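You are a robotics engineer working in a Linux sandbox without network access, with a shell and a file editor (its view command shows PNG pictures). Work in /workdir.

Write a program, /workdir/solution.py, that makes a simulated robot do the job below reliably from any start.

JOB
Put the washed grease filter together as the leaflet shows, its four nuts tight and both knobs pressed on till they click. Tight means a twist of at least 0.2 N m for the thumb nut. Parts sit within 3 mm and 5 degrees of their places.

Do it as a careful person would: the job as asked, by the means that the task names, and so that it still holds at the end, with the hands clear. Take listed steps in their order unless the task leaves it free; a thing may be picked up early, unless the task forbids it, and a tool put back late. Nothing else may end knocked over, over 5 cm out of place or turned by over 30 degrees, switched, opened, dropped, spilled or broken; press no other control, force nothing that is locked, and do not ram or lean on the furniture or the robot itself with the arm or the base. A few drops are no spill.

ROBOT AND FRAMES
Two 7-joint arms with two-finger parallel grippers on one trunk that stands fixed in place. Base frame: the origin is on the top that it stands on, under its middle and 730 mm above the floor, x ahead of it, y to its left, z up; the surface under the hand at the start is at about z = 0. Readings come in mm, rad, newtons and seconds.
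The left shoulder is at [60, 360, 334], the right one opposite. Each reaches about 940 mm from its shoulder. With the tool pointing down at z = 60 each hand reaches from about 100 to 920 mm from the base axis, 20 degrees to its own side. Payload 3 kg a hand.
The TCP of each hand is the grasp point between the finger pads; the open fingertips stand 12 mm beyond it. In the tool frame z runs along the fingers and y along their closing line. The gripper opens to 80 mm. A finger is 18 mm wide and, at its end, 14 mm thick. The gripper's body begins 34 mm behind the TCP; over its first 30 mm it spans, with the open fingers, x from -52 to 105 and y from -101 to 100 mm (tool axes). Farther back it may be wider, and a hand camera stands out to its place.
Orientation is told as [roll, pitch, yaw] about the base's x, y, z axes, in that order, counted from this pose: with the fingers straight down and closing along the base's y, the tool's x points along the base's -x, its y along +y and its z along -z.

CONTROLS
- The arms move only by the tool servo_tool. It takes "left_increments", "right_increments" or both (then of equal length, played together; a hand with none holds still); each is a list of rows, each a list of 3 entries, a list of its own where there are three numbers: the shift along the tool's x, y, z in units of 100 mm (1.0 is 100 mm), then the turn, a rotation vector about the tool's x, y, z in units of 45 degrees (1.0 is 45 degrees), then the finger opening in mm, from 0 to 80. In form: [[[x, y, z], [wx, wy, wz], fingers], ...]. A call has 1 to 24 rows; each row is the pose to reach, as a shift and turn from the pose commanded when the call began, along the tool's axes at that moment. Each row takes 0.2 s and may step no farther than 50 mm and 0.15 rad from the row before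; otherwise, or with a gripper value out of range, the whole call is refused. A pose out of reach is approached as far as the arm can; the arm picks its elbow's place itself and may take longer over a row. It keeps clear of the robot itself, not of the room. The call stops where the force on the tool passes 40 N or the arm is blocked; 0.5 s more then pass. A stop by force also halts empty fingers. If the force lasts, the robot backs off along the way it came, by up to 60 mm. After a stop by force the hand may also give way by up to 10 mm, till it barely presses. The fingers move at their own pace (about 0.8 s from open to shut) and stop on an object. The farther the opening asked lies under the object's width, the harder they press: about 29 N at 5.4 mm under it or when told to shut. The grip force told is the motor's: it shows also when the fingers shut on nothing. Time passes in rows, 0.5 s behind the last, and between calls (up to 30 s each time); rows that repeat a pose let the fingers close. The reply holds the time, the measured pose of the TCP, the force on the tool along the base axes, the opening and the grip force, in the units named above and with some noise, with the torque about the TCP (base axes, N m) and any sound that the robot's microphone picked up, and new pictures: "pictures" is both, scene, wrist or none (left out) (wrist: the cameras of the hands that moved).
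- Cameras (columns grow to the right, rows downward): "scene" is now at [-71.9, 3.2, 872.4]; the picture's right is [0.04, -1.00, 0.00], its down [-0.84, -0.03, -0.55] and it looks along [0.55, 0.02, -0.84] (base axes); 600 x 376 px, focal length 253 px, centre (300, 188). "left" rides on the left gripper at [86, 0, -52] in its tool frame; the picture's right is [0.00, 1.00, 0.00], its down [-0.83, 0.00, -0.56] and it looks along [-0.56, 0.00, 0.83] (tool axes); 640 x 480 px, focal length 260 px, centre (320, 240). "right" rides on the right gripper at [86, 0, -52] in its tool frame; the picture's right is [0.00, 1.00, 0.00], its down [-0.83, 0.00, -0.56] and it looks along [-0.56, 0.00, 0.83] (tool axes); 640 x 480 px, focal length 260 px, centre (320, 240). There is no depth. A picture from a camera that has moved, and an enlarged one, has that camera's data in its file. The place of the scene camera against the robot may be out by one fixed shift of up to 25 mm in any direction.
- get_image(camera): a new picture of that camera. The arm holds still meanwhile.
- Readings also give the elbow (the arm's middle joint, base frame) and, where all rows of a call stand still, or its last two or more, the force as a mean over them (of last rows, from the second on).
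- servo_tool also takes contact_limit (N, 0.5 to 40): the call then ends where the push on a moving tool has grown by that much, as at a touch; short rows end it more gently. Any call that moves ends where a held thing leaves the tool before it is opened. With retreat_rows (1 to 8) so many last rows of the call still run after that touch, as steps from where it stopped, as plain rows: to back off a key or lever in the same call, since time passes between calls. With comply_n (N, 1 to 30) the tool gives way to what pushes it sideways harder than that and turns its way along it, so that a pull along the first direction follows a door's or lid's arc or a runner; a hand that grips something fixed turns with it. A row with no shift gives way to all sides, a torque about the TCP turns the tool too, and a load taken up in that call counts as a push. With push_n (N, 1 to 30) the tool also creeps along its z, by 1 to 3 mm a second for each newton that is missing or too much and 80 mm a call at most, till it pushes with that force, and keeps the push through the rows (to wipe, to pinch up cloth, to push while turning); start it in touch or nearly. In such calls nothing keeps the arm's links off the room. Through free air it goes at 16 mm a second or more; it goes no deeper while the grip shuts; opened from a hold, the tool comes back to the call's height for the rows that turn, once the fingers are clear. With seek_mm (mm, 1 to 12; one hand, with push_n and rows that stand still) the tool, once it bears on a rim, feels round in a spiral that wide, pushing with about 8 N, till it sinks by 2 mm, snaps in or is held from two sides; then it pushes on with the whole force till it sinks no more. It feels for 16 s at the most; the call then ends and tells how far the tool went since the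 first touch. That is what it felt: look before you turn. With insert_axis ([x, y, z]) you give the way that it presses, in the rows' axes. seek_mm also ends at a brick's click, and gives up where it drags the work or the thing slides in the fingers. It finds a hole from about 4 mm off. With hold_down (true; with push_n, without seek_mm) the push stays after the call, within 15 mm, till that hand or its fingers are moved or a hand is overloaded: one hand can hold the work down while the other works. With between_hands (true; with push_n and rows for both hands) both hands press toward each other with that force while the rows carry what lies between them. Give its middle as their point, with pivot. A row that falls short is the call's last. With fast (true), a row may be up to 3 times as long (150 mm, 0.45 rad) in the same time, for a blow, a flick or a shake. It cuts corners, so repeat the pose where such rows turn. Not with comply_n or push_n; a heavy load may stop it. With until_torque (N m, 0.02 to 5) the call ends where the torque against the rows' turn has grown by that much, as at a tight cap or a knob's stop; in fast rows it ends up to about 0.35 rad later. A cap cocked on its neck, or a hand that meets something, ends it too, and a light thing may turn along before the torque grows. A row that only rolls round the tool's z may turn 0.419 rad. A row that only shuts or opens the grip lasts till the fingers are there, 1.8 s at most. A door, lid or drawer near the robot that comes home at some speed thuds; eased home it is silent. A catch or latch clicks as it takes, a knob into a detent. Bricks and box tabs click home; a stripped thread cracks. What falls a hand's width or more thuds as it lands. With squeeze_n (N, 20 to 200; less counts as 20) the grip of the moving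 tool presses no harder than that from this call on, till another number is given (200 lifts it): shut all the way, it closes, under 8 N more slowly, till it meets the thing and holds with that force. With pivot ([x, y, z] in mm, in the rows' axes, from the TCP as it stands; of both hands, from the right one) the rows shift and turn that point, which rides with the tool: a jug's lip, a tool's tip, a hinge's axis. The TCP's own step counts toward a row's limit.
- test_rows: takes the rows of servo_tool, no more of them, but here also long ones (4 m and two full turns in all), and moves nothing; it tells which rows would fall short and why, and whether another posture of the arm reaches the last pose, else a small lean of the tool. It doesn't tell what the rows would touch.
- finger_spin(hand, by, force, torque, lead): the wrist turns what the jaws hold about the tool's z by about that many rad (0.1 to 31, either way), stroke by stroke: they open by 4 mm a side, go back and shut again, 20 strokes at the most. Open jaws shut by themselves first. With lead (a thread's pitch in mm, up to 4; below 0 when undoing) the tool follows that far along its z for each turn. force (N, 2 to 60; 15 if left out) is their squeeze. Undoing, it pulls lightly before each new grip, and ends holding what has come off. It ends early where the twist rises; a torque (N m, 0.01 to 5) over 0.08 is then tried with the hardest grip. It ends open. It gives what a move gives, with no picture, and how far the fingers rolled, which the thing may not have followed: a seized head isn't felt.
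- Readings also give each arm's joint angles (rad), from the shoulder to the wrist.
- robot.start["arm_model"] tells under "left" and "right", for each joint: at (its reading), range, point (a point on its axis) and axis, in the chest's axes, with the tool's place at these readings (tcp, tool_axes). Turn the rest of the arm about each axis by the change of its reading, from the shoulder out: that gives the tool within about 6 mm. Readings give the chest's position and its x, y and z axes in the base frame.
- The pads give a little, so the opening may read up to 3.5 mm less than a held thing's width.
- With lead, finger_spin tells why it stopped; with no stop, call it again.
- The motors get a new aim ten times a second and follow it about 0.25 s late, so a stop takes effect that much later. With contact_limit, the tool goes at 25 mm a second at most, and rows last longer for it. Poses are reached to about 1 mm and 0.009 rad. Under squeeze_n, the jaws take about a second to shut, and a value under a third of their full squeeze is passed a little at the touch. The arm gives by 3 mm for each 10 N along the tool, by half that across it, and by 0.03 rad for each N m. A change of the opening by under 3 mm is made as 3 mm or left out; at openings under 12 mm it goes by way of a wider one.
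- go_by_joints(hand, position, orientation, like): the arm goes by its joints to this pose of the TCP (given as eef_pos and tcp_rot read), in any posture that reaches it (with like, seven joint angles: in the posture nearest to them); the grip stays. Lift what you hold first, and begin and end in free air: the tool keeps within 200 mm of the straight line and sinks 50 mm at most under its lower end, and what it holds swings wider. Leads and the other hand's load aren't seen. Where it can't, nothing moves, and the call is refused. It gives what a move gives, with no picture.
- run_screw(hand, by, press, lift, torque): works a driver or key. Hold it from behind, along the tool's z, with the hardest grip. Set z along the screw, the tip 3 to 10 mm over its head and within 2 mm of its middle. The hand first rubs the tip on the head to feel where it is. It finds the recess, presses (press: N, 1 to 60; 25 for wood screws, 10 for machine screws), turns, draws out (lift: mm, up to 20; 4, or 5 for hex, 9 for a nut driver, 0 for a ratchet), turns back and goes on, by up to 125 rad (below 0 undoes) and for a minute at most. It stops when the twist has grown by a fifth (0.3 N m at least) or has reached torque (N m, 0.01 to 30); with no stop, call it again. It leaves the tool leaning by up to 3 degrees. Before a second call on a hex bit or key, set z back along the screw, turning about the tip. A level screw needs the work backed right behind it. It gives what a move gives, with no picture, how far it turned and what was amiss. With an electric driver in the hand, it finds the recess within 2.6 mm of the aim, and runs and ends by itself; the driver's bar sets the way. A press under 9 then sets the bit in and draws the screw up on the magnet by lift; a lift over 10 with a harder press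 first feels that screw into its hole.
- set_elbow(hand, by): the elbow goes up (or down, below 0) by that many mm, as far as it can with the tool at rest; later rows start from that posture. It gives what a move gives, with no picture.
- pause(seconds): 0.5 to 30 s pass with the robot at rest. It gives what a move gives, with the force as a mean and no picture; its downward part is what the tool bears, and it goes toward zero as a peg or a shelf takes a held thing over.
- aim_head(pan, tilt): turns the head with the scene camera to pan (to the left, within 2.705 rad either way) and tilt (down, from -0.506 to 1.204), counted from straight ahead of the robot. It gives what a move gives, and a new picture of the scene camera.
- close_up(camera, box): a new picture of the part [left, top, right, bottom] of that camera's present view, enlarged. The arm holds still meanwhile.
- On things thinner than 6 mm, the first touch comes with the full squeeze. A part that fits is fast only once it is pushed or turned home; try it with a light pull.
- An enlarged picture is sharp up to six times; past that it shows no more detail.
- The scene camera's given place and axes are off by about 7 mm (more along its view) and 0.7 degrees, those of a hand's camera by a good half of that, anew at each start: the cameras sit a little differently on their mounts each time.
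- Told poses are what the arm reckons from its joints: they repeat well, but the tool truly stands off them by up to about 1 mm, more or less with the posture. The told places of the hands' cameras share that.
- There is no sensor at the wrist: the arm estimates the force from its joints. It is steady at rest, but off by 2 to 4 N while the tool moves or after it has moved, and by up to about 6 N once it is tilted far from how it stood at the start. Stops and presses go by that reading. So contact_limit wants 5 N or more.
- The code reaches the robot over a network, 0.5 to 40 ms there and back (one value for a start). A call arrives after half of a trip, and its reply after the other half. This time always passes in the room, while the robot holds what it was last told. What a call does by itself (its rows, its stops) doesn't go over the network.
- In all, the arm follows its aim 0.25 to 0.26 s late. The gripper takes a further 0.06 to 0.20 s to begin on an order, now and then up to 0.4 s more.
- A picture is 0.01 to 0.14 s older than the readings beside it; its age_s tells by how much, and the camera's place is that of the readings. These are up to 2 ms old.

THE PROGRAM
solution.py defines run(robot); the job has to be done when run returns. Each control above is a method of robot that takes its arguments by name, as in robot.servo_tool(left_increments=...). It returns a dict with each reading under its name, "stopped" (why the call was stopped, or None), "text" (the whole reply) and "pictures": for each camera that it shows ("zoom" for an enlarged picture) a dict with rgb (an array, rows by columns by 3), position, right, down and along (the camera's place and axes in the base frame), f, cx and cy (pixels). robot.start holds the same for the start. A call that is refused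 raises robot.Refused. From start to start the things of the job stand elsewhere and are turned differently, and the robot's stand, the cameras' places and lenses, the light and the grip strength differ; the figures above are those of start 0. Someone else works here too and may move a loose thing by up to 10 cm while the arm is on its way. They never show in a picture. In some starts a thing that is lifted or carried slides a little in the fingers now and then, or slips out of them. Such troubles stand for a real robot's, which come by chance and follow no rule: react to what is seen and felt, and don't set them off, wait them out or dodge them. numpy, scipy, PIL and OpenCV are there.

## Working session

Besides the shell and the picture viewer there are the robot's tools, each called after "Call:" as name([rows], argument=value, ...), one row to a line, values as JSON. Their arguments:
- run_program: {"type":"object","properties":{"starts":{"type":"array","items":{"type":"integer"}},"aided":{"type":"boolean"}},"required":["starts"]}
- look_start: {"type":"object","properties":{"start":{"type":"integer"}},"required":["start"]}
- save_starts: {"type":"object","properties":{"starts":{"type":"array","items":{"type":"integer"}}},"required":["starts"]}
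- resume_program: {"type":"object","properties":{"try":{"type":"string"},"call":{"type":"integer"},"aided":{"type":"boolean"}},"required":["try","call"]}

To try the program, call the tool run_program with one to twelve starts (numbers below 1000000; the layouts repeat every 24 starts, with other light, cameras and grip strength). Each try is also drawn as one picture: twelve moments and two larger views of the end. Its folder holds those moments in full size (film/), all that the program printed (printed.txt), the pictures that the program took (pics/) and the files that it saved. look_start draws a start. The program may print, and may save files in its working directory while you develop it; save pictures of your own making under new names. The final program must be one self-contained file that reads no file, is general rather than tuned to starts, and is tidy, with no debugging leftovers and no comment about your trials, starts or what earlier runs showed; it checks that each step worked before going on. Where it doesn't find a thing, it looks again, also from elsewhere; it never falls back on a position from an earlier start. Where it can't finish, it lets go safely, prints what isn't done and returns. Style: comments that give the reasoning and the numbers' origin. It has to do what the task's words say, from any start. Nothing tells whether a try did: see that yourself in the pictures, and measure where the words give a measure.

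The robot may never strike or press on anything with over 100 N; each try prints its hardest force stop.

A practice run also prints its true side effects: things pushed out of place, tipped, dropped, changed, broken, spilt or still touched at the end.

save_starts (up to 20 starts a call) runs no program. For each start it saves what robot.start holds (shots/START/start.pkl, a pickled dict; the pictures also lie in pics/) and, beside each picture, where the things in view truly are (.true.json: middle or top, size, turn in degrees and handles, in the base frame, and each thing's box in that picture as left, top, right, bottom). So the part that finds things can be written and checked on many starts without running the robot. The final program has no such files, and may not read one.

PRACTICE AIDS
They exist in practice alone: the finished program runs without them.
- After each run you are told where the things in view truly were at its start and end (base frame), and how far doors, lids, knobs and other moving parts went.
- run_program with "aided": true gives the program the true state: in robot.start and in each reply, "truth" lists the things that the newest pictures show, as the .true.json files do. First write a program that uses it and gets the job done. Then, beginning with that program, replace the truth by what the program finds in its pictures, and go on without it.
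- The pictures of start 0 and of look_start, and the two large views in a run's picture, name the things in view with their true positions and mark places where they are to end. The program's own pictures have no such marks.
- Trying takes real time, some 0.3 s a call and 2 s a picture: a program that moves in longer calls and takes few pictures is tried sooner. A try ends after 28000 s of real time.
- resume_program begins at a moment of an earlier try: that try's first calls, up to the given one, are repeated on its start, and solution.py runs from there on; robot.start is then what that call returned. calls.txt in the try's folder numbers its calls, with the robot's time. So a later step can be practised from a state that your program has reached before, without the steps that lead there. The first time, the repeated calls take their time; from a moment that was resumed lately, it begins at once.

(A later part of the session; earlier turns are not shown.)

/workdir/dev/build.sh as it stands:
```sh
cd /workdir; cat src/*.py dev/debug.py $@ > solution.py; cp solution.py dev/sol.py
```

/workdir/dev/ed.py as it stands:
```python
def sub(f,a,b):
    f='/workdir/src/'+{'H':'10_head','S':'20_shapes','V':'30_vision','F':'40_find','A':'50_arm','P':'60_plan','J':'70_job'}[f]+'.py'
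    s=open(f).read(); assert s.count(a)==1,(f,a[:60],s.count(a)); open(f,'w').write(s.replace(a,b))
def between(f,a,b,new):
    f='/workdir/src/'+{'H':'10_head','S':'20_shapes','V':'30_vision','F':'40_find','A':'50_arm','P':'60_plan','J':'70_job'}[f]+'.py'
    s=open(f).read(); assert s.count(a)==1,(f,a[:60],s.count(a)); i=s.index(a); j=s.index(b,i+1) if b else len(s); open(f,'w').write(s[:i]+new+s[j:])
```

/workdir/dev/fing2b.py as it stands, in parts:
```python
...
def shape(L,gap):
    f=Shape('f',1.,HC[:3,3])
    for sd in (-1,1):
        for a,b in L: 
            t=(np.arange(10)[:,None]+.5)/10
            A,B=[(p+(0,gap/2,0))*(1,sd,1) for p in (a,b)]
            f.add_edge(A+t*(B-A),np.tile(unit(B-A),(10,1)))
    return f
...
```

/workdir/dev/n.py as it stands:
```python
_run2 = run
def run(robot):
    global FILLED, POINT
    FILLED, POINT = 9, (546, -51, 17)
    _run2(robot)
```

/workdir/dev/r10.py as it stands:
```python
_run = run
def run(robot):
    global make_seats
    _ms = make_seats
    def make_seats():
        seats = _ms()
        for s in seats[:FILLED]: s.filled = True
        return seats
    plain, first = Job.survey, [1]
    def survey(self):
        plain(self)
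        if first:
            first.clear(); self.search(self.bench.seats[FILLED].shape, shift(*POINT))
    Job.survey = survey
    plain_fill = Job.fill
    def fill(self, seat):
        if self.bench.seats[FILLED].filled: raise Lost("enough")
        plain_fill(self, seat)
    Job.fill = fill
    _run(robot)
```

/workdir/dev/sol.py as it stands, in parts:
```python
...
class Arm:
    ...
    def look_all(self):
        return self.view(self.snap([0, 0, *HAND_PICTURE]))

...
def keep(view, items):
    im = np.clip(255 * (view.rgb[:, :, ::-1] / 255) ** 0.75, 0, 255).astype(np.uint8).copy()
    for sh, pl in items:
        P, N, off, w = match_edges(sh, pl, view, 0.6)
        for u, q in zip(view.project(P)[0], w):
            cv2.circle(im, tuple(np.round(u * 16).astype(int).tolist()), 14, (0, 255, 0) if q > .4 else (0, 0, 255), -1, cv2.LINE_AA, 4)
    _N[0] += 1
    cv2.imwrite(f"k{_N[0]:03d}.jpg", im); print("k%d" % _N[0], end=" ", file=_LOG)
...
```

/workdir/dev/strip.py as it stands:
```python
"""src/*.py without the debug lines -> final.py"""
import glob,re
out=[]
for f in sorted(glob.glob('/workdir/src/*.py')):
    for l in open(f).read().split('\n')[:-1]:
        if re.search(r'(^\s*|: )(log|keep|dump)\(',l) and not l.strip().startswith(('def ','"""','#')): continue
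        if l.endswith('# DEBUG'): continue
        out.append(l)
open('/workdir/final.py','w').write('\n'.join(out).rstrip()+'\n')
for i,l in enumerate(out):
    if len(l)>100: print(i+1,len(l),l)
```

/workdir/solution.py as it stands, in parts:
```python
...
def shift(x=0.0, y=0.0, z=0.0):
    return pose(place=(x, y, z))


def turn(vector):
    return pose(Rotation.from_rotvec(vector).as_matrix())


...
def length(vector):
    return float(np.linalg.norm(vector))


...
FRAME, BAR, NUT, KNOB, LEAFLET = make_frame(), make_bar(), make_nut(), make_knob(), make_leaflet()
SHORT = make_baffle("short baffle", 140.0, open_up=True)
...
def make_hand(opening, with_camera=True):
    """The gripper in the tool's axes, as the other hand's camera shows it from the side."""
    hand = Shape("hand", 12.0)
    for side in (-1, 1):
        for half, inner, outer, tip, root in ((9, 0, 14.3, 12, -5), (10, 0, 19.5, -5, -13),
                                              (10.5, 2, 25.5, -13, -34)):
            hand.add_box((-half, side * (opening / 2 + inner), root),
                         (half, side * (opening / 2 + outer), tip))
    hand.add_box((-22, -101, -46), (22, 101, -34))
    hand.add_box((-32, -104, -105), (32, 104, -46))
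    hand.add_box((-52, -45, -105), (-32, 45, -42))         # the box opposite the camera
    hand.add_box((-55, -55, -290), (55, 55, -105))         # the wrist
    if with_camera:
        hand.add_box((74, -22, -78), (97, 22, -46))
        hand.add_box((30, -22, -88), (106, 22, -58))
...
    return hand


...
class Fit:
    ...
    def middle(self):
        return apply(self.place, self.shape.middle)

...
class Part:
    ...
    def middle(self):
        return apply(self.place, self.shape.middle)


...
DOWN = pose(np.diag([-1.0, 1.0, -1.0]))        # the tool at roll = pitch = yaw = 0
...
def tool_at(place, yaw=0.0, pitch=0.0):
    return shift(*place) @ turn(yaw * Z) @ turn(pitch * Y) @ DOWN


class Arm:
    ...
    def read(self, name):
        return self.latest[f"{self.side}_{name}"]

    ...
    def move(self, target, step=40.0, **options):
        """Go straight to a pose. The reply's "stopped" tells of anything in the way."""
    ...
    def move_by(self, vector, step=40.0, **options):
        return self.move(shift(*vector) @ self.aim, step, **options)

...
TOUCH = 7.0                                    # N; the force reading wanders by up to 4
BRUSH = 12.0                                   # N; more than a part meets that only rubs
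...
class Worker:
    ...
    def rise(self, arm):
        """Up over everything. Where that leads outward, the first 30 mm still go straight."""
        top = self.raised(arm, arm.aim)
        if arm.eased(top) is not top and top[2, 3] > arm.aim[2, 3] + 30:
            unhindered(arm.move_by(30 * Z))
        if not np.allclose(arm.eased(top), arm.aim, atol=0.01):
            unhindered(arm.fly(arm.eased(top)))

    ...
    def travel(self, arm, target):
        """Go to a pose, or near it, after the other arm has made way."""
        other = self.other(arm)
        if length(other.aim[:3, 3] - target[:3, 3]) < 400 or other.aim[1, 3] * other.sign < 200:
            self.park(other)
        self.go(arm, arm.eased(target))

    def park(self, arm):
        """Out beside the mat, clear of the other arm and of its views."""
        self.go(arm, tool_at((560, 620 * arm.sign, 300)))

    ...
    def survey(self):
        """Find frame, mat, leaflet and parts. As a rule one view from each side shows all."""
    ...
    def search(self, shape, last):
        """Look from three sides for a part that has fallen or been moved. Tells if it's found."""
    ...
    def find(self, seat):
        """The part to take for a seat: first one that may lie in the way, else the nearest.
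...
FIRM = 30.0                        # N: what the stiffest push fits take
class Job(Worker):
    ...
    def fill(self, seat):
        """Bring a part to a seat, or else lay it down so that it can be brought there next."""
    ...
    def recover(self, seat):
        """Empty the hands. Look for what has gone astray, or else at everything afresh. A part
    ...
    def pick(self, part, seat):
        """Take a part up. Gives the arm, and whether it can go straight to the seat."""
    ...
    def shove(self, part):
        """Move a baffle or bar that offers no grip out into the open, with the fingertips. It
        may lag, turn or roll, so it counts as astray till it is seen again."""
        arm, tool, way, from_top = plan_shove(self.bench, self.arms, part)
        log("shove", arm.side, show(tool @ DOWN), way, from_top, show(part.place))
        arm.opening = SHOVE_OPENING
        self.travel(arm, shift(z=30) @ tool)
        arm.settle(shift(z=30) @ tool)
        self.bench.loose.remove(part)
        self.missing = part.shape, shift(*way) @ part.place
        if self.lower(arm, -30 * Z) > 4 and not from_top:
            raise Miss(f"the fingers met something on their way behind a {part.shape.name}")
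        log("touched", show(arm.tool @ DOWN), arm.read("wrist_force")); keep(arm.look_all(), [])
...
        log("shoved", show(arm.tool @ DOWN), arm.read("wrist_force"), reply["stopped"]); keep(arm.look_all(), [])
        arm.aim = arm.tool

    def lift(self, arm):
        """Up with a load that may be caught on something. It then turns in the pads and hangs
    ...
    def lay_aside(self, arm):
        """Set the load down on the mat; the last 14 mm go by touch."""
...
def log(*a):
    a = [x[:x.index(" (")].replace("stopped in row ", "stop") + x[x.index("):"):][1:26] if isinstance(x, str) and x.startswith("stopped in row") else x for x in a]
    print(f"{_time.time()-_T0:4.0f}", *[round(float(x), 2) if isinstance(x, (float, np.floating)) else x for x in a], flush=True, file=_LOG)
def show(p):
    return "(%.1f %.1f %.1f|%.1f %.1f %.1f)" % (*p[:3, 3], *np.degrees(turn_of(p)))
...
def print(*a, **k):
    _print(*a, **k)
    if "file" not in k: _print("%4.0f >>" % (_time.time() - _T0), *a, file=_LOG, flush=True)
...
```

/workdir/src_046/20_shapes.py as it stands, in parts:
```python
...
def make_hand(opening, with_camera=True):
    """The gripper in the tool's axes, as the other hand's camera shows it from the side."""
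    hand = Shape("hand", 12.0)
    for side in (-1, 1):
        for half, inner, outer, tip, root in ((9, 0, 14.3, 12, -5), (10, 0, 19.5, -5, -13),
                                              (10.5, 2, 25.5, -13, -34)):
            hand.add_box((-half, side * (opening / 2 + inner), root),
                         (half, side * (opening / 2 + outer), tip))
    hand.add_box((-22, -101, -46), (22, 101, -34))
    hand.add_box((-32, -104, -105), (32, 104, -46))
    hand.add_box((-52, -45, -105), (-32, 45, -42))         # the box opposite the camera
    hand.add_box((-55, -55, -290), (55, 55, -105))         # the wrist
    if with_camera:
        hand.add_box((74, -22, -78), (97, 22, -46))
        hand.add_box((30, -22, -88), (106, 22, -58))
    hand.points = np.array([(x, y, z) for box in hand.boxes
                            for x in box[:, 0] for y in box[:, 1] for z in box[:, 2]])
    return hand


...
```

Call:
resume_program(try="046_start18", call=1, aided=false)

```text
start 18: the program ran to its end; ended at 296 s after 108 calls; force stops 0; side effects: none; picture: runs/051_start18/film.png
truly, at the start (base frame, mm): filter frame middle [440.0, 50.0, 37.0], turned 90.0 degrees; short baffle middle [638.0, -241.0, 16.0], turned -165.0 degrees; short baffle middle [568.0, -208.0, 16.0], turned -180.0 degrees; short baffle middle [502.0, -208.0, 16.0], turned -180.0 degrees; short baffle middle [436.0, -208.0, 16.0], turned -180.0 degrees; short baffle middle [352.0, -290.0, 16.0], turned -161.0 degrees; long baffle middle [655.0, 431.0, 16.0], turned -8.0 degrees; long baffle middle [480.0, 518.0, 15.0], turned 24.0 degrees; long baffle middle [459.0, 322.0, 16.0], turned -180.0 degrees; long baffle middle [326.0, 361.0, 16.0], turned 93.0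 degrees; clamp bar middle [667.0, 120.0, 18.0], turned -94.0 degrees; clamp bar middle [579.0, 50.0, 18.0], turned 90.0 degrees; lifting knob middle [479.0, -362.0, 20.0], turned -19.0 degrees; lifting knob middle [371.0, -143.0, 20.0], turned 6.0 degrees; thumb nut middle [394.0, 253.0, 16.0], turned 155.0 degrees; thumb nut middle [337.0, 507.0, 16.0], turned 33.0 degrees
truly, at the end (base frame, mm): filter frame middle [440.0, 50.0, 37.0], turned 90.0 degrees; short baffle middle [638.0, -241.0, 16.0], turned -165.0 degrees; short baffle middle [568.0, -208.0, 16.0], turned -180.0 degrees; short baffle middle [502.0, -208.0, 16.0], turned -180.0 degrees; short baffle middle [436.0, -208.0, 16.0], turned -180.0 degrees; short baffle middle [352.0, -290.0, 16.0], turned -161.0 degrees; long baffle middle [664.0, 489.0, 15.0], turned -8.0 degrees; long baffle middle [480.0, 518.0, 15.0], turned 24.0 degrees; long baffle middle [459.0, 322.0, 16.0], turned -180.0 degrees; long baffle middle [326.0, 361.0, 16.0], turned 93.0 degrees; clamp bar middle [667.0, 120.0, 18.0], turned -94.0 degrees; clamp bar middle [548.0, 50.0, 18.0], turned 90.0 degrees; lifting knob middle [479.0, -362.0, 20.0], turned -19.0 degrees; lifting knob middle [371.0, -143.0, 20.0], turned 6.0 degrees; thumb nut middle [394.0, 253.0, 16.0], turned 155.0 degrees; thumb nut middle [337.0, 507.0, 16.0], turned 33.0 degrees
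miss no way to take a clamp bar, nor to shove it free
miss no way to take a clamp bar, nor to shove it free
miss no way to take a clamp bar, nor to shove it free
miss no way to take a long baffle, nor to shove it free
miss the fingers met something on their way behind a long baffle
```

```bash
cd /workdir; cut -c1-200 runs/051_start18/log.txt | head -50
```

```text
  23 parts k0.8(371 -143) c0.7(580 49) k0.7(478 -363) s0.7(436 -209) s0.6(502 -208) s0.6(352 -290) s0.6(638 -242) s0.6(568 -208)
  33 parts t0.9(393 252) l0.9(458 321) k0.8(371 -143) t0.8(352 441) l0.7(326 360) c0.7(580 49) t0.7(336 507) t0.7(566 453) k0.7(478 -363) s0.7(436 -209) s0.6(502 -208) s0.6(352 -290) l0.6(655 431) s0.
  54 set (569.4 49.8 23.8|0.2 0.2 0.1) None [1.9, 0.2, 0.5]
  97 fallen [(0.65, 210, 210, True, '(549 51 14)', 'roll -2'), (0.65, 209, 209, True, '(549 51 14)', 'roll -2'), (0.64, 209, 209, True, '(549 51 14)', 'roll -2'), (0.64, 209, 209, True, '(549 51 14)',
k1 k2 k3   97 found [548.64  50.52  13.53]
 115 inspect clamp bar 0.63 (548.2 50.4 9.0|-1.1 -1.3 90.4) was (548.8 50.5 8.8|-1.6 -1.8 90.4)
k4  118 >> miss no way to take a clamp bar, nor to shove it free
 163 parts c1.0(548 50) k0.8(371 -142) s0.7(436 -208) k0.7(478 -362) s0.6(352 -290) s0.6(638 -242) s0.6(502 -208) s0.6(568 -208)
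 175 parts c1.0(548 50) t0.9(393 253) l0.9(458 321) k0.8(371 -142) t0.8(566 454) t0.8(336 507) l0.8(326 360) t0.7(352 441) s0.7(436 -208) k0.7(478 -362) s0.6(352 -290) l0.6(654 431) s0.6(638 -242) s0.
 185 parts c1.0(548 50) t0.9(393 253) l0.9(458 321) k0.8(371 -142) k0.8(478 -364) t0.8(354 440) l0.8(328 360) t0.8(566 454) t0.8(336 507) s0.7(436 -208) s0.6(352 -291) l0.6(654 431) s0.6(638 -242) s0.
 185 found [548.06  50.42  13.76]
 206 inspect clamp bar 0.62 (548.5 50.2 9.5|-0.9 -1.1 90.4) was (548.2 50.4 9.0|-1.1 -1.3 90.4)
k5  210 >> miss no way to take a clamp bar, nor to shove it free
 264 parts c1.0(548 50) k0.8(371 -143) k0.7(478 -363) s0.7(436 -209) s0.7(503 -208) s0.6(352 -290) s0.6(638 -242) s0.6(568 -208)
 275 parts c1.0(548 50) t0.9(394 253) l0.9(459 321) k0.8(371 -143) t0.8(336 507) t0.8(352 441) l0.7(326 360) t0.7(567 453) k0.7(478 -363) s0.7(436 -209) s0.7(503 -208) l0.6(655 431) s0.6(352 -290) s0.
 285 parts c1.0(548 50) t0.9(394 253) l0.9(459 321) k0.8(478 -364) t0.8(354 440) k0.8(371 -143) l0.8(328 360) t0.8(336 507) t0.8(568 450) s0.7(436 -209) s0.7(503 -208) s0.6(352 -291) l0.6(655 431) s0.
 285 found [548.38  50.21  14.26]
 311 inspect clamp bar 0.62 (548.2 50.3 9.1|-0.9 -1.0 90.4) was (548.5 50.2 9.5|-0.9 -1.0 90.4)
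k6  315 >> miss no way to take a clamp bar, nor to shove it free
 363 parts k0.8(372 -143) k0.7(479 -363) c0.7(548 49) s0.6(503 -208) s0.6(352 -290) s0.6(438 -209) s0.6(638 -242) s0.6(568 -208)
 374 parts l0.9(458 321) t0.8(394 253) k0.8(372 -143) t0.8(566 454) t0.8(352 442) l0.8(326 360) t0.8(336 507) k0.7(479 -363) c0.7(548 49) s0.6(503 -208) s0.6(352 -290) s0.6(438 -209) l0.6(655 431) s0.
 384 parts l0.9(458 321) t0.8(394 253) k0.8(372 -143) k0.8(478 -363) t0.8(354 440) t0.8(566 454) l0.8(326 360) t0.8(336 507) c0.7(548 49) s0.6(503 -208) s0.6(352 -290) s0.6(438 -209) l0.6(655 431) s0.
 384 >> miss no way to take a long baffle, nor to shove it free
 407 inspect long baffle 0.77 (327.7 361.0 7.8|-0.3 -0.0 2.7) was (326.5 360.9 7.9|0.9 0.0 2.9)
k7  407 before [327.72 361.1   15.81]
 407 shove left (440.6 366.5 27.8|0.0 0.0 -87.3) [-64.93  -3.12   0.  ] False (327.7 361.0 7.8|-0.3 -0.0 2.7)
 413 >> miss the fingers met something on their way behind a long baffle
 418 inspect long baffle 0.85 (656.8 430.7 7.9|-2.4 -2.1 81.7) was (655.4 431.8 8.2|-1.3 -1.4 81.6)
k8  418 before [656.45 430.8   15.9 ]
 419 shove left (640.1 319.0 27.9|0.0 0.0 -8.3) [ 9.39 64.32  0.  ] False (656.8 430.7 7.9|-2.4 -2.1 81.7)
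 422 touched (640.1 318.7 27.4|0.2 0.2 -8.2) [0.3, 0.4, 0.2]
k9  430 shoved (649.3 383.2 27.3|0.2 0.2 -8.2) [-0.7, 0.2, 0.6] None
k10 
```

```bash
cd /workdir && PYTHONPATH=dev python3 - <<'E'
from ed import *
sub("S", '''    hand.points = np.array([(x, y, z) for box in hand.boxes
                            for x in box[:, 0] for y in box[:, 1] for z in box[:, 2]])
''', '''    # The corners, and points up each fingertip so that it can't pass through a sheet unnoticed.
    hand.points = np.array([corner for box in hand.boxes for corner in itertools.product(*box.T)]
                           + [(0, side * (opening / 2 + 7), z) for side in (-1, 1)
                              for z in range(-3, 12, 3)])
''')
sub("J", '''        reply = arm.move_by(way, 2.0, contact_limit=FIRM / 2, **dict(push_n=TOUCH) if from_top else {})
''', '''        press = dict(push_n=TOUCH) if from_top else {}
        reply = arm.move_by(way, 2.0, contact_limit=2 * BRUSH, **press)
''')
E
cat > dev/r13.py <<'E'
def run(robot):
    job = Job(robot); job.survey(); bench = job.bench
    part = min((p for p in bench.loose if p.shape is SHORT), key=lambda p: length(p.middle - (568, -208, 16)))
    job.find = lambda seat: part
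    job.fill(bench.seats[0]); del job.find
    arm = job.left
    arm.opening = 70.0
    job.travel(arm, tool_at((612, 50, 60), 0)); arm.move(tool_at((612, 50, 24), 0)); 
    r = arm.move(tool_at((570, 50, 24), 0), 2.0, contact_limit=12); log("set", show(arm.tool @ DOWN), r["stopped"], arm.read("wrist_force"))
    arm.move_by((10, 0, 0)); job.rise(arm)
    bench.loose = [p for p in bench.loose if p.shape is not BAR or p.middle[0] > 640]
    job.search(BAR, shift(549, 50, 8) @ turn(np.pi / 2 * Z))
    seat = bench.seats[9]
    for _ in range(4):
        try:
            part = job.find(seat); log("found", part.middle)
            arm, direct = job.pick(part, seat); job.lift(arm); log("picked", direct); job.lay_aside(arm); break
        except Miss as miss:
            print("miss", miss); job.recover(seat)
    for arm in job.arms: job.park(arm)
E
sh dev/build.sh dev/r13.py; python3 -c "import ast;ast.parse(open('solution.py').read())"
```

```text
(no output)
```

Call:
resume_program(try="046_start18", call=1, aided=false)

```text
start 18: the program ran to its end; ended at 219 s after 101 calls; force stops 0; side effects: none; picture: runs/052_start18/film.png
truly, at the start (base frame, mm): filter frame middle [440.0, 50.0, 37.0], turned 90.0 degrees; short baffle middle [638.0, -241.0, 16.0], turned -165.0 degrees; short baffle middle [568.0, -208.0, 16.0], turned -180.0 degrees; short baffle middle [502.0, -208.0, 16.0], turned -180.0 degrees; short baffle middle [436.0, -208.0, 16.0], turned -180.0 degrees; short baffle middle [352.0, -290.0, 16.0], turned -161.0 degrees; long baffle middle [655.0, 431.0, 16.0], turned -8.0 degrees; long baffle middle [480.0, 518.0, 15.0], turned 24.0 degrees; long baffle middle [459.0, 322.0, 16.0], turned -180.0 degrees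; long baffle middle [326.0, 361.0, 16.0], turned 93.0 degrees; clamp bar middle [667.0, 120.0, 18.0], turned -94.0 degrees; clamp bar middle [579.0, 50.0, 18.0], turned 90.0 degrees; lifting knob middle [479.0, -362.0, 20.0], turned -19.0 degrees; lifting knob middle [371.0, -143.0, 20.0], turned 6.0 degrees; thumb nut middle [394.0, 253.0, 16.0], turned 155.0 degrees; thumb nut middle [337.0, 507.0, 16.0], turned 33.0 degrees
truly, at the end (base frame, mm): filter frame middle [440.0, 50.0, 37.0], turned 90.0 degrees; short baffle middle [638.0, -241.0, 16.0], turned -165.0 degrees; short baffle middle [441.0, -63.0, 24.0], turned 90.0 degrees; short baffle middle [502.0, -208.0, 16.0], turned -180.0 degrees; short baffle middle [436.0, -208.0, 16.0], turned -180.0 degrees; short baffle middle [352.0, -290.0, 16.0], turned -161.0 degrees; long baffle middle [655.0, 431.0, 16.0], turned -8.0 degrees; long baffle middle [480.0, 518.0, 15.0], turned 24.0 degrees; long baffle middle [459.0, 322.0, 16.0], turned -180.0 degrees; long baffle middle [326.0, 361.0, 16.0], turned 93.0 degrees; clamp bar middle [667.0, 120.0, 18.0], turned -94.0 degrees; clamp bar middle [604.0, 143.0, 18.0], turned 90.0 degrees; lifting knob middle [479.0, -362.0, 20.0], turned -19.0 degrees; lifting knob middle [371.0, -143.0, 20.0], turned 6.0 degrees; thumb nut middle [394.0, 253.0, 16.0], turned 155.0 degrees; thumb nut middle [337.0, 507.0, 16.0], turned 33.0 degrees
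miss no way to take a clamp bar
```

```bash
cd /workdir; grep -v parts runs/052_start18/log.txt | cut -c1-170 | tail -32
```

```text
  51 inspect short baffle 0.81 (567.7 -207.3 7.5|0.3 -0.0 90.2) was (568.4 -208.7 7.6|-0.9 -0.7 90.2)
k1   54 pick right True (0.0 17.0 17.0|0.0 0.0 0.0) 16.0
  56 inspect short baffle 0.82 (567.7 -207.3 7.9|0.4 0.2 90.1) was (567.7 -207.3 7.5|0.3 -0.0 90.2)
k2   63 shut 2.0 30.0 (0.8 0.1 0.8|-0.0 0.1 -0.2)
  70 load 0.72 (-0.1 0.1 -0.9|-0.5 0.4 0.1) in hand (0.1 -16.7 16.3| gap 2.0
k3   70 frame 0.71 333 (0.3 -0.1 1.1|-0.2 -0.1 -0.2) q3 -0.22 sag 0
k4   74 load 0.73 (0.0 -0.1 0.1|-0.1 -0.0 0.0) in hand (0.1 -16.8 16.4| gap 2.0
k5   74 frame 0.81 283 (-0.3 -0.2 0.2|-0.0 0.1 -0.1) q3 -0.2 sag 2
k6   82 load 0.65 (-0.3 0.1 0.1|-0.3 -0.2 0.1) in hand (-0.2 -16.6 16.6 gap 2.0
k7   82 frame 0.82 182 (0.2 -0.2 0.1|-0.0 -0.1 -0.0) q3 -0.07 sag 0
k8   82 seated None [0.8, 0.3, 2.3] (0.4 -0.2 -0.3|0.5 0.0 0.1)
  93 confirm short baffle 0.65 (0.5 -0.5 0.1|0.1 -0.0 0.1) frame 0.71
k9 k10  110 set (569.3 50.0 24.2|0.1 0.2 0.3) None [0.2, -0.4, -0.8]
 158 fallen [(0.61, 178, 178, True, '(548 50 14)', 'roll -2'), (0.61, 178, 178, True, '(548 50 14)', 'roll -3'), (0.61, 178, 178, True, '(548 50 14)', 'roll -2'), (0.61, 
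k11 k12 k13  158 found [548.46  50.34  13.57]
 184 inspect clamp bar 0.63 (548.6 50.5 9.1|-1.4 -1.5 90.5) was (548.7 50.3 8.8|-2.0 -1.9 90.5)
k14  190 shove right (555.9 -129.5 25.8|0.0 0.0 0.5) [ -1.06 130.     0.  ] False (548.6 50.5 9.1|-1.4 -1.5 90.5)
 201 touched (556.7 -130.3 25.2|-0.1 0.2 0.6) [1.1, -0.4, 0.9]
k15  229 shoved (555.2 0.1 25.7|-0.1 0.2 0.7) [1.9, -1.1, 1.3] None
k16  230 >> miss no way to take a clamp bar
 292 fallen [(0.64, 227, 227, True, '(548 175 14)', 'roll -3'), (0.64, 227, 227, True, '(548 175 14)', 'roll -3'), (0.64, 227, 227, True, '(548 175 14)', 'roll -3'), (0.6
k17 k18 k19  292 found [548.05 175.    13.96]
 314 inspect clamp bar 0.59 (547.9 175.2 9.1|-0.7 -0.8 90.7) was (548.3 175.0 9.2|-2.1 -2.1 90.7)
k20  317 pick left True (48.0 0.0 16.5|0.0 0.0 0.0) 38.0
 319 inspect clamp bar 0.64 (547.7 175.3 9.0|0.1 -0.1 90.7) was (548.0 175.2 9.1|-0.7 -0.8 90.7)
k21  326 shut 23.5 29.7 (-0.2 -0.7 0.1|-0.1 -0.2 0.0)
 331 load 0.56 (0.3 0.5 0.2|-0.1 0.2 0.1) in hand (48.4 0.6 16.5|- gap 23.5
k22  331 picked True
 341 aside (605.4 190.0 41.4|3.9 -3.9 89.9) part (604.8 143.2 20.7|3.8 -3.6 89.8)
```

```bash
cd /workdir && python3 dev/strip.py && cp final.py solution.py && python3 dev/lint.py; diff final_046.py solution.py; md5sum solution.py; wc -l solution.py; ls runs | sed 's/.*start//' | sort -n | uniq | tr '\n' ' '; cp -r src src_053
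```

```text
unused local shove reply
340,341c340,343
<     hand.points = np.array([(x, y, z) for box in hand.boxes
<                             for x in box[:, 0] for y in box[:, 1] for z in box[:, 2]])
---
>     # The corners, and points up each fingertip so that it can't pass through a sheet unnoticed.
>     hand.points = np.array([corner for box in hand.boxes for corner in itertools.product(*box.T)]
>                            + [(0, side * (opening / 2 + 7), z) for side in (-1, 1)
>                               for z in range(-3, 12, 3)])
866,867c868,869
<     """The ends of such edges in space, at the heights where the other views show them best.
<     Long and clear ones come first."""
---
>     """Such edges in space: the view and both ends, at the heights where the other views show
>     them best. Long and clear ones come first."""
883c885
<             lines.append((clear.max() ** (1 / len(views)) * length(end - start), start, end))
---
>             lines.append((clear.max() ** (1 / len(views)) * length(end - start), view, start, end))
889c891,892
<     An edge that lies on a known thing all along is no part's upper edge."""
---
>     An edge that lies on a known thing all along is no part's upper edge. Beside others that run
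>     the same way its height may be mistaken, so each pose is also tried down on the mat."""
891c894
<     for start, end in strange_lines(views, things):
---
>     for view, start, end in strange_lines(views, things):
903,904c906,910
<         yield [guess for guess in guesses
<                if size[2] / 2 - 3 < apply(guess, shape.middle)[2] < middle[2]]
---
>         guesses = [guess for guess in guesses if apply(guess, shape.middle)[2] < middle[2]]
>         gaps = [apply(guess, shape.points)[:, 2].min() - MAT_TOP for guess in guesses]
>         guesses += [shift(*view.slide(middle, middle[2] - gap) - middle) @ guess
>                     for guess, gap in zip(guesses, gaps) if abs(gap) > 4 and abs(axis[2]) < 0.05]
>         yield [guess for guess in guesses if apply(guess, shape.middle)[2] > size[2] / 2 - 3]
1266a1273,1275
> SHOVE_OPENING = 16.0              # twice the width of a bar's pin, which the fingertips straddle
> 
> 
1480a1490,1520
> def plan_shove(bench, arms, part):
>     """An arm, its pose at a baffle or bar, the way to shove that, and whether from its top.
>     A part with its flat side up sticks to the mat if it is pressed on. So it is pushed from an
>     end, by up to 130 mm, which brings a place for a grip past the frame's corner. Any other is
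>     drawn across its length, by twice the room that an open finger needs. Drawn away from where
>     its top points, a bar that lies on its pin rolls upright."""
>     shape, options = part.shape, []
>     flat = part.place[2, 2] * (-1 if shape is SHORT else 1) > 0.9
>     least = min(bench.room(shape, part.place, part), 2) - 0.5      # it may slide along something
>     for side, far in itertools.product((-1, 1), (130, 65) if flat else (45,)):
>         along = side * unit(part.place[:3, 0] * (1, 1, 0))
>         across = np.cross(Z, along)
>         way = far * (along if flat else across)
>         if (min(bench.room(shape, shift(*share * way) @ part.place, part) for share in (0.5, 1))
>                 < least or not on_table(bench.mat, part.middle + 2 * way)):
>             continue
>         free = clearance(part.middle + way + 48 * along * flat, bench.things(part))
>         tips = part.middle - (shape.size[0] / 2 + 28) * along * flat
>         for arm, aside, flip in itertools.product(arms, (0, -3, 3, -6, 6), (0, np.pi)):
>             tool = tool_at(tips + aside * across + 12 * Z, heading(across) + flip)
>             cost = sum(crowding(bench, arm, SHOVE_OPENING, shift(*share * way) @ tool, part)
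>                        for share in (0, 0.5, 1))
>             if cost < np.inf:
>                 cost += abs(aside) + 15 * unit(way) @ part.place[:3, 2] - min(free, 45) + far / 20
>                 options.append((cost, (arm, tool, way, not flat)))
>     option = in_reach(option for _, option in sorted(options, key=lambda option: option[0]))
>     if not option:
>         raise Miss(f"no way to take a {shape.name}, nor to shove it free")
>     return option
> 
> 
1919c1959,1964
<         arm, grip, direct = plan_pick(bench, self.arms, part, seat)
---
>         try:
>             arm, grip, direct = plan_pick(bench, self.arms, part, seat)
>         except Miss:
>             if part.shape not in ROUND:
>                 self.shove(part)
>             raise
1941a1987,2001
> 
>     def shove(self, part):
>         """Move a baffle or bar that offers no grip out into the open, with the fingertips. It
>         may lag, turn or roll, so it counts as astray till it is seen again."""
>         arm, tool, way, from_top = plan_shove(self.bench, self.arms, part)
>         arm.opening = SHOVE_OPENING
>         self.travel(arm, shift(z=30) @ tool)
>         arm.settle(shift(z=30) @ tool)
>         self.bench.loose.remove(part)
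>         self.missing = part.shape, shift(*way) @ part.place
>         if self.lower(arm, -30 * Z) > 4 and not from_top:
>             raise Miss(f"the fingers met something on their way behind a {part.shape.name}")
>         press = dict(push_n=TOUCH) if from_top else {}
>         reply = arm.move_by(way, 2.0, contact_limit=2 * BRUSH, **press)
>         arm.aim = arm.tool
972c695a124458d068ba4f3c32b01e32  solution.py
2276 solution.py
0 1 2 3 4 5 6 7 8 9 10 11 12 13 14 15 16 17 18 19 20 21 22 23 24 25 26 27 28 29 30 31 32 33 34 35 48 49 50 51 52 53 54 55 56 57 58 59 72 73 74 75 76 77 78 79 80 81 82 83 96 101 103 104 105 107 
```

```bash
cd /workdir && PYTHONPATH=dev python3 - <<'E'
from ed import *
sub("P", '''        tips = part.middle - (shape.size[0] / 2 + 28) * along * flat
''', '''        # The leading finger starts 6 mm behind an end, or over a tilted bar's upper edge.
        tips = part.middle - ((shape.size[0] / 2 + 28) * along if flat else 3 * across)
''')
sub("J", '''        press = dict(push_n=TOUCH) if from_top else {}
        reply = arm.move_by(way, 2.0, contact_limit=2 * BRUSH, **press)
        log("shoved", show(arm.tool @ DOWN), arm.read("wrist_force"), reply["stopped"]); keep(arm.look_all(), [])
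''', '''        press = dict(push_n=TOUCH) if from_top else {}
        arm.move_by(way, 2.0, contact_limit=2 * BRUSH, **press)
        log("shoved", show(arm.tool @ DOWN), arm.read("wrist_force"), arm.latest["stopped"]); keep(arm.look_all(), [])
''')
E
python3 dev/strip.py && python3 dev/lint.py; sh dev/build.sh dev/r10.py dev/n.py
```

```text
(no output)
```

Call:
resume_program(try="046_start16", call=314, aided=false)

```text
start 16: the program ran to its end; ended at 680 s after 89 calls; force stops 0; side effects: none; picture: runs/053_start16/film.png
truly, at the start (base frame, mm): filter frame middle [437.0, -52.0, 37.0], turned 91.0 degrees; short baffle middle [652.0, -337.0, 16.0], turned -5.0 degrees; short baffle middle [567.0, -308.0, 16.0], turned -179.0 degrees; short baffle middle [501.0, -309.0, 16.0], turned -179.0 degrees; short baffle middle [444.0, -426.0, 16.0], turned 1.0 degrees; short baffle middle [364.0, -340.0, 16.0], turned -162.0 degrees; long baffle middle [613.0, 272.0, 16.0], turned -18.0 degrees; long baffle middle [524.0, 221.0, 16.0], turned -179.0 degrees; long baffle middle [454.0, 220.0, 16.0], turned -179.0 degrees; long baffle middle [326.0, 426.0, 12.0], turned 163.0 degrees; clamp bar middle [632.0, -50.0, 18.0], turned 91.0 degrees; clamp bar middle [576.0, -50.0, 18.0], turned 91.0 degrees; lifting knob middle [369.0, -449.0, 20.0], turned 18.0 degrees; lifting knob middle [551.0, -419.0, 20.0], turned -71.0 degrees; thumb nut middle [407.0, 370.0, 16.0], turned 79.0 degrees; thumb nut middle [311.0, 182.0, 11.0], turned -179.0 degrees
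truly, at the end (base frame, mm): filter frame middle [437.0, -52.0, 37.0], turned 91.0 degrees; short baffle middle [437.0, 4.0, 24.0], turned -89.0 degrees; short baffle middle [437.0, 59.0, 24.0], turned 91.0 degrees; short baffle middle [439.0, -164.0, 24.0], turned -89.0 degrees; short baffle middle [437.0, -52.0, 24.0], turned 91.0 degrees; short baffle middle [439.0, -108.0, 24.0], turned -90.0 degrees; long baffle middle [439.0, -80.0, 32.0], turned 91.0 degrees; long baffle middle [436.0, 31.0, 32.0], turned -89.0 degrees; long baffle middle [439.0, -136.0, 32.0], turned -89.0 degrees; long baffle middle [438.0, -24.0, 32.0], turned -90.0 degrees; clamp bar middle [363.0, -54.0, 50.0], turned 91.0 degrees; clamp bar middle [469.0, 208.0, 18.0], turned -30.0 degrees; lifting knob middle [369.0, -449.0, 20.0], turned 18.0 degrees; lifting knob middle [551.0, -419.0, 20.0], turned -71.0 degrees; thumb nut middle [407.0, 370.0, 16.0], turned 79.0 degrees; thumb nut middle [311.0, 182.0, 11.0], turned -179.0 degrees
Trying again: no way to take a clamp bar.
Giving up: enough.
Not done: clamp bar, thumb nut, thumb nut, thumb nut, thumb nut, knob, knob.
```

```bash
cd /workdir && cp final.py solution.py && python3 dev/lint.py; md5sum solution.py; grep -v parts runs/053_start16/log.txt | cut -c1-170 | tail -32
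```

```text
679d9aa7eed8c4fae802e0cf0840e087  solution.py
 151 fallen [(0.62, 189, 189, True, '(550 -50 20)', 'roll -130'), (0.62, 189, 189, True, '(550 -50 20)', 'roll -130'), (0.62, 189, 189, True, '(550 -50 20)', 'roll -130')
k1 k2 k3  173 inspect clamp bar 0.6 (553.7 -50.5 22.9|-97.4 -97.8 46.0) was (554.1 -50.2 22.8|-97.7 -98.2 45.8)
k4  179 shove right (547.0 -50.6 31.9|0.0 0.0 0.4) [45.   0.3 -0. ] True (553.7 -50.5 23.0|-97.4 -97.8 46.0)
 184 touched (545.5 -50.8 44.2|0.1 0.0 0.4) [-1.4, -1.5, 0.3]
k5  193 shoved (590.1 -50.5 33.8|0.1 0.0 0.4) [-1.4, 0.8, 1.5] None
k6  194 >> Trying again: no way to take a clamp bar.
 265 fallen [(0.54, 205, 205, True, '(572 -51 14)', 'roll 1'), (0.54, 204, 204, True, '(572 -51 14)', 'roll 1'), (0.54, 204, 204, True, '(572 -51 14)', 'roll 1'), (0.54, 
k7 k8 k9  291 inspect clamp bar 0.65 (572.4 -50.6 9.1|0.4 0.2 90.5) was (572.0 -51.1 9.3|0.5 0.8 90.6)
k10  297 pick right False (32.0 0.0 17.5|0.0 0.0 0.0) 31.0
 299 inspect clamp bar 0.71 (572.2 -50.0 9.1|0.6 0.1 90.6) was (572.4 -50.6 9.1|0.4 0.2 90.5)
k11  304 shut 23.7 24.4 (0.4 -0.5 0.3|0.0 -0.7 -0.1)
 308 load 0.67 (1.7 0.4 -0.3|-0.2 1.6 0.2) in hand (34.2 0.5 16.3|- gap 23.7
k12  311 aside (494.5 193.1 36.3|-1.3 -4.9 -30.0) part (466.5 209.8 17.0|-0.7 -3.4 -30.2)
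 331 inspect clamp bar 0.75 (632.0 -50.9 7.8|-0.2 -0.4 90.7) was (633.4 -50.2 8.2|-0.4 -0.3 90.7)
k13  332 pick left True (0.0 0.0 14.5|0.0 0.0 180.0) 38.0
 335 inspect clamp bar 0.71 (632.3 -51.0 8.2|0.0 -0.2 90.8) was (631.9 -50.8 7.8|-0.2 -0.4 90.7)
k14  341 shut 23.8 25.5 (-0.2 -0.3 -0.1|0.0 -0.0 0.1)
 347 load 0.67 (1.6 -0.0 -1.0|0.3 -0.3 -0.1) in hand (1.5 -0.1 13.5|- gap 23.8
k15  347 frame 0.8 175 (0.5 0.9 0.8|-0.2 0.0 0.1) q3 0.26 sag 2
k16  352 load 0.69 (0.4 -0.3 -1.0|0.1 0.3 -0.1) in hand (2.0 -0.4 12.5|- gap 23.8
k17  358 lowered [-1.4, 0.4, -0.7] (-0.4 1.0 1.8|-0.1 0.0 0.1)
 358 over True (-0.4 1.0 1.8|-0.1 0.0 0.1)
 364 confirm clamp bar 0.58 (-1.7 0.4 1.4|-1.2 -0.6 -0.0) frame 0.62
k18 k19  364 >> Giving up: enough.
 368 >> Not done: clamp bar, thumb nut, thumb nut, thumb nut, thumb nut, knob, knob.
```

```bash
cd /workdir && md5sum solution.py final.py && grep -cE "\blog\(|\bkeep\(|\bdump\(|open\(" solution.py; python3 dev/lint.py; python3 -c "import solution; print(solution.run)"; awk 'length>100' solution.py | wc -l; cp -r src src_054; cp final.py final_054.py
```

```text
679d9aa7eed8c4fae802e0cf0840e087  solution.py
679d9aa7eed8c4fae802e0cf0840e087  final.py
2
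<function run at 0x7fa92959dc60>
0
```

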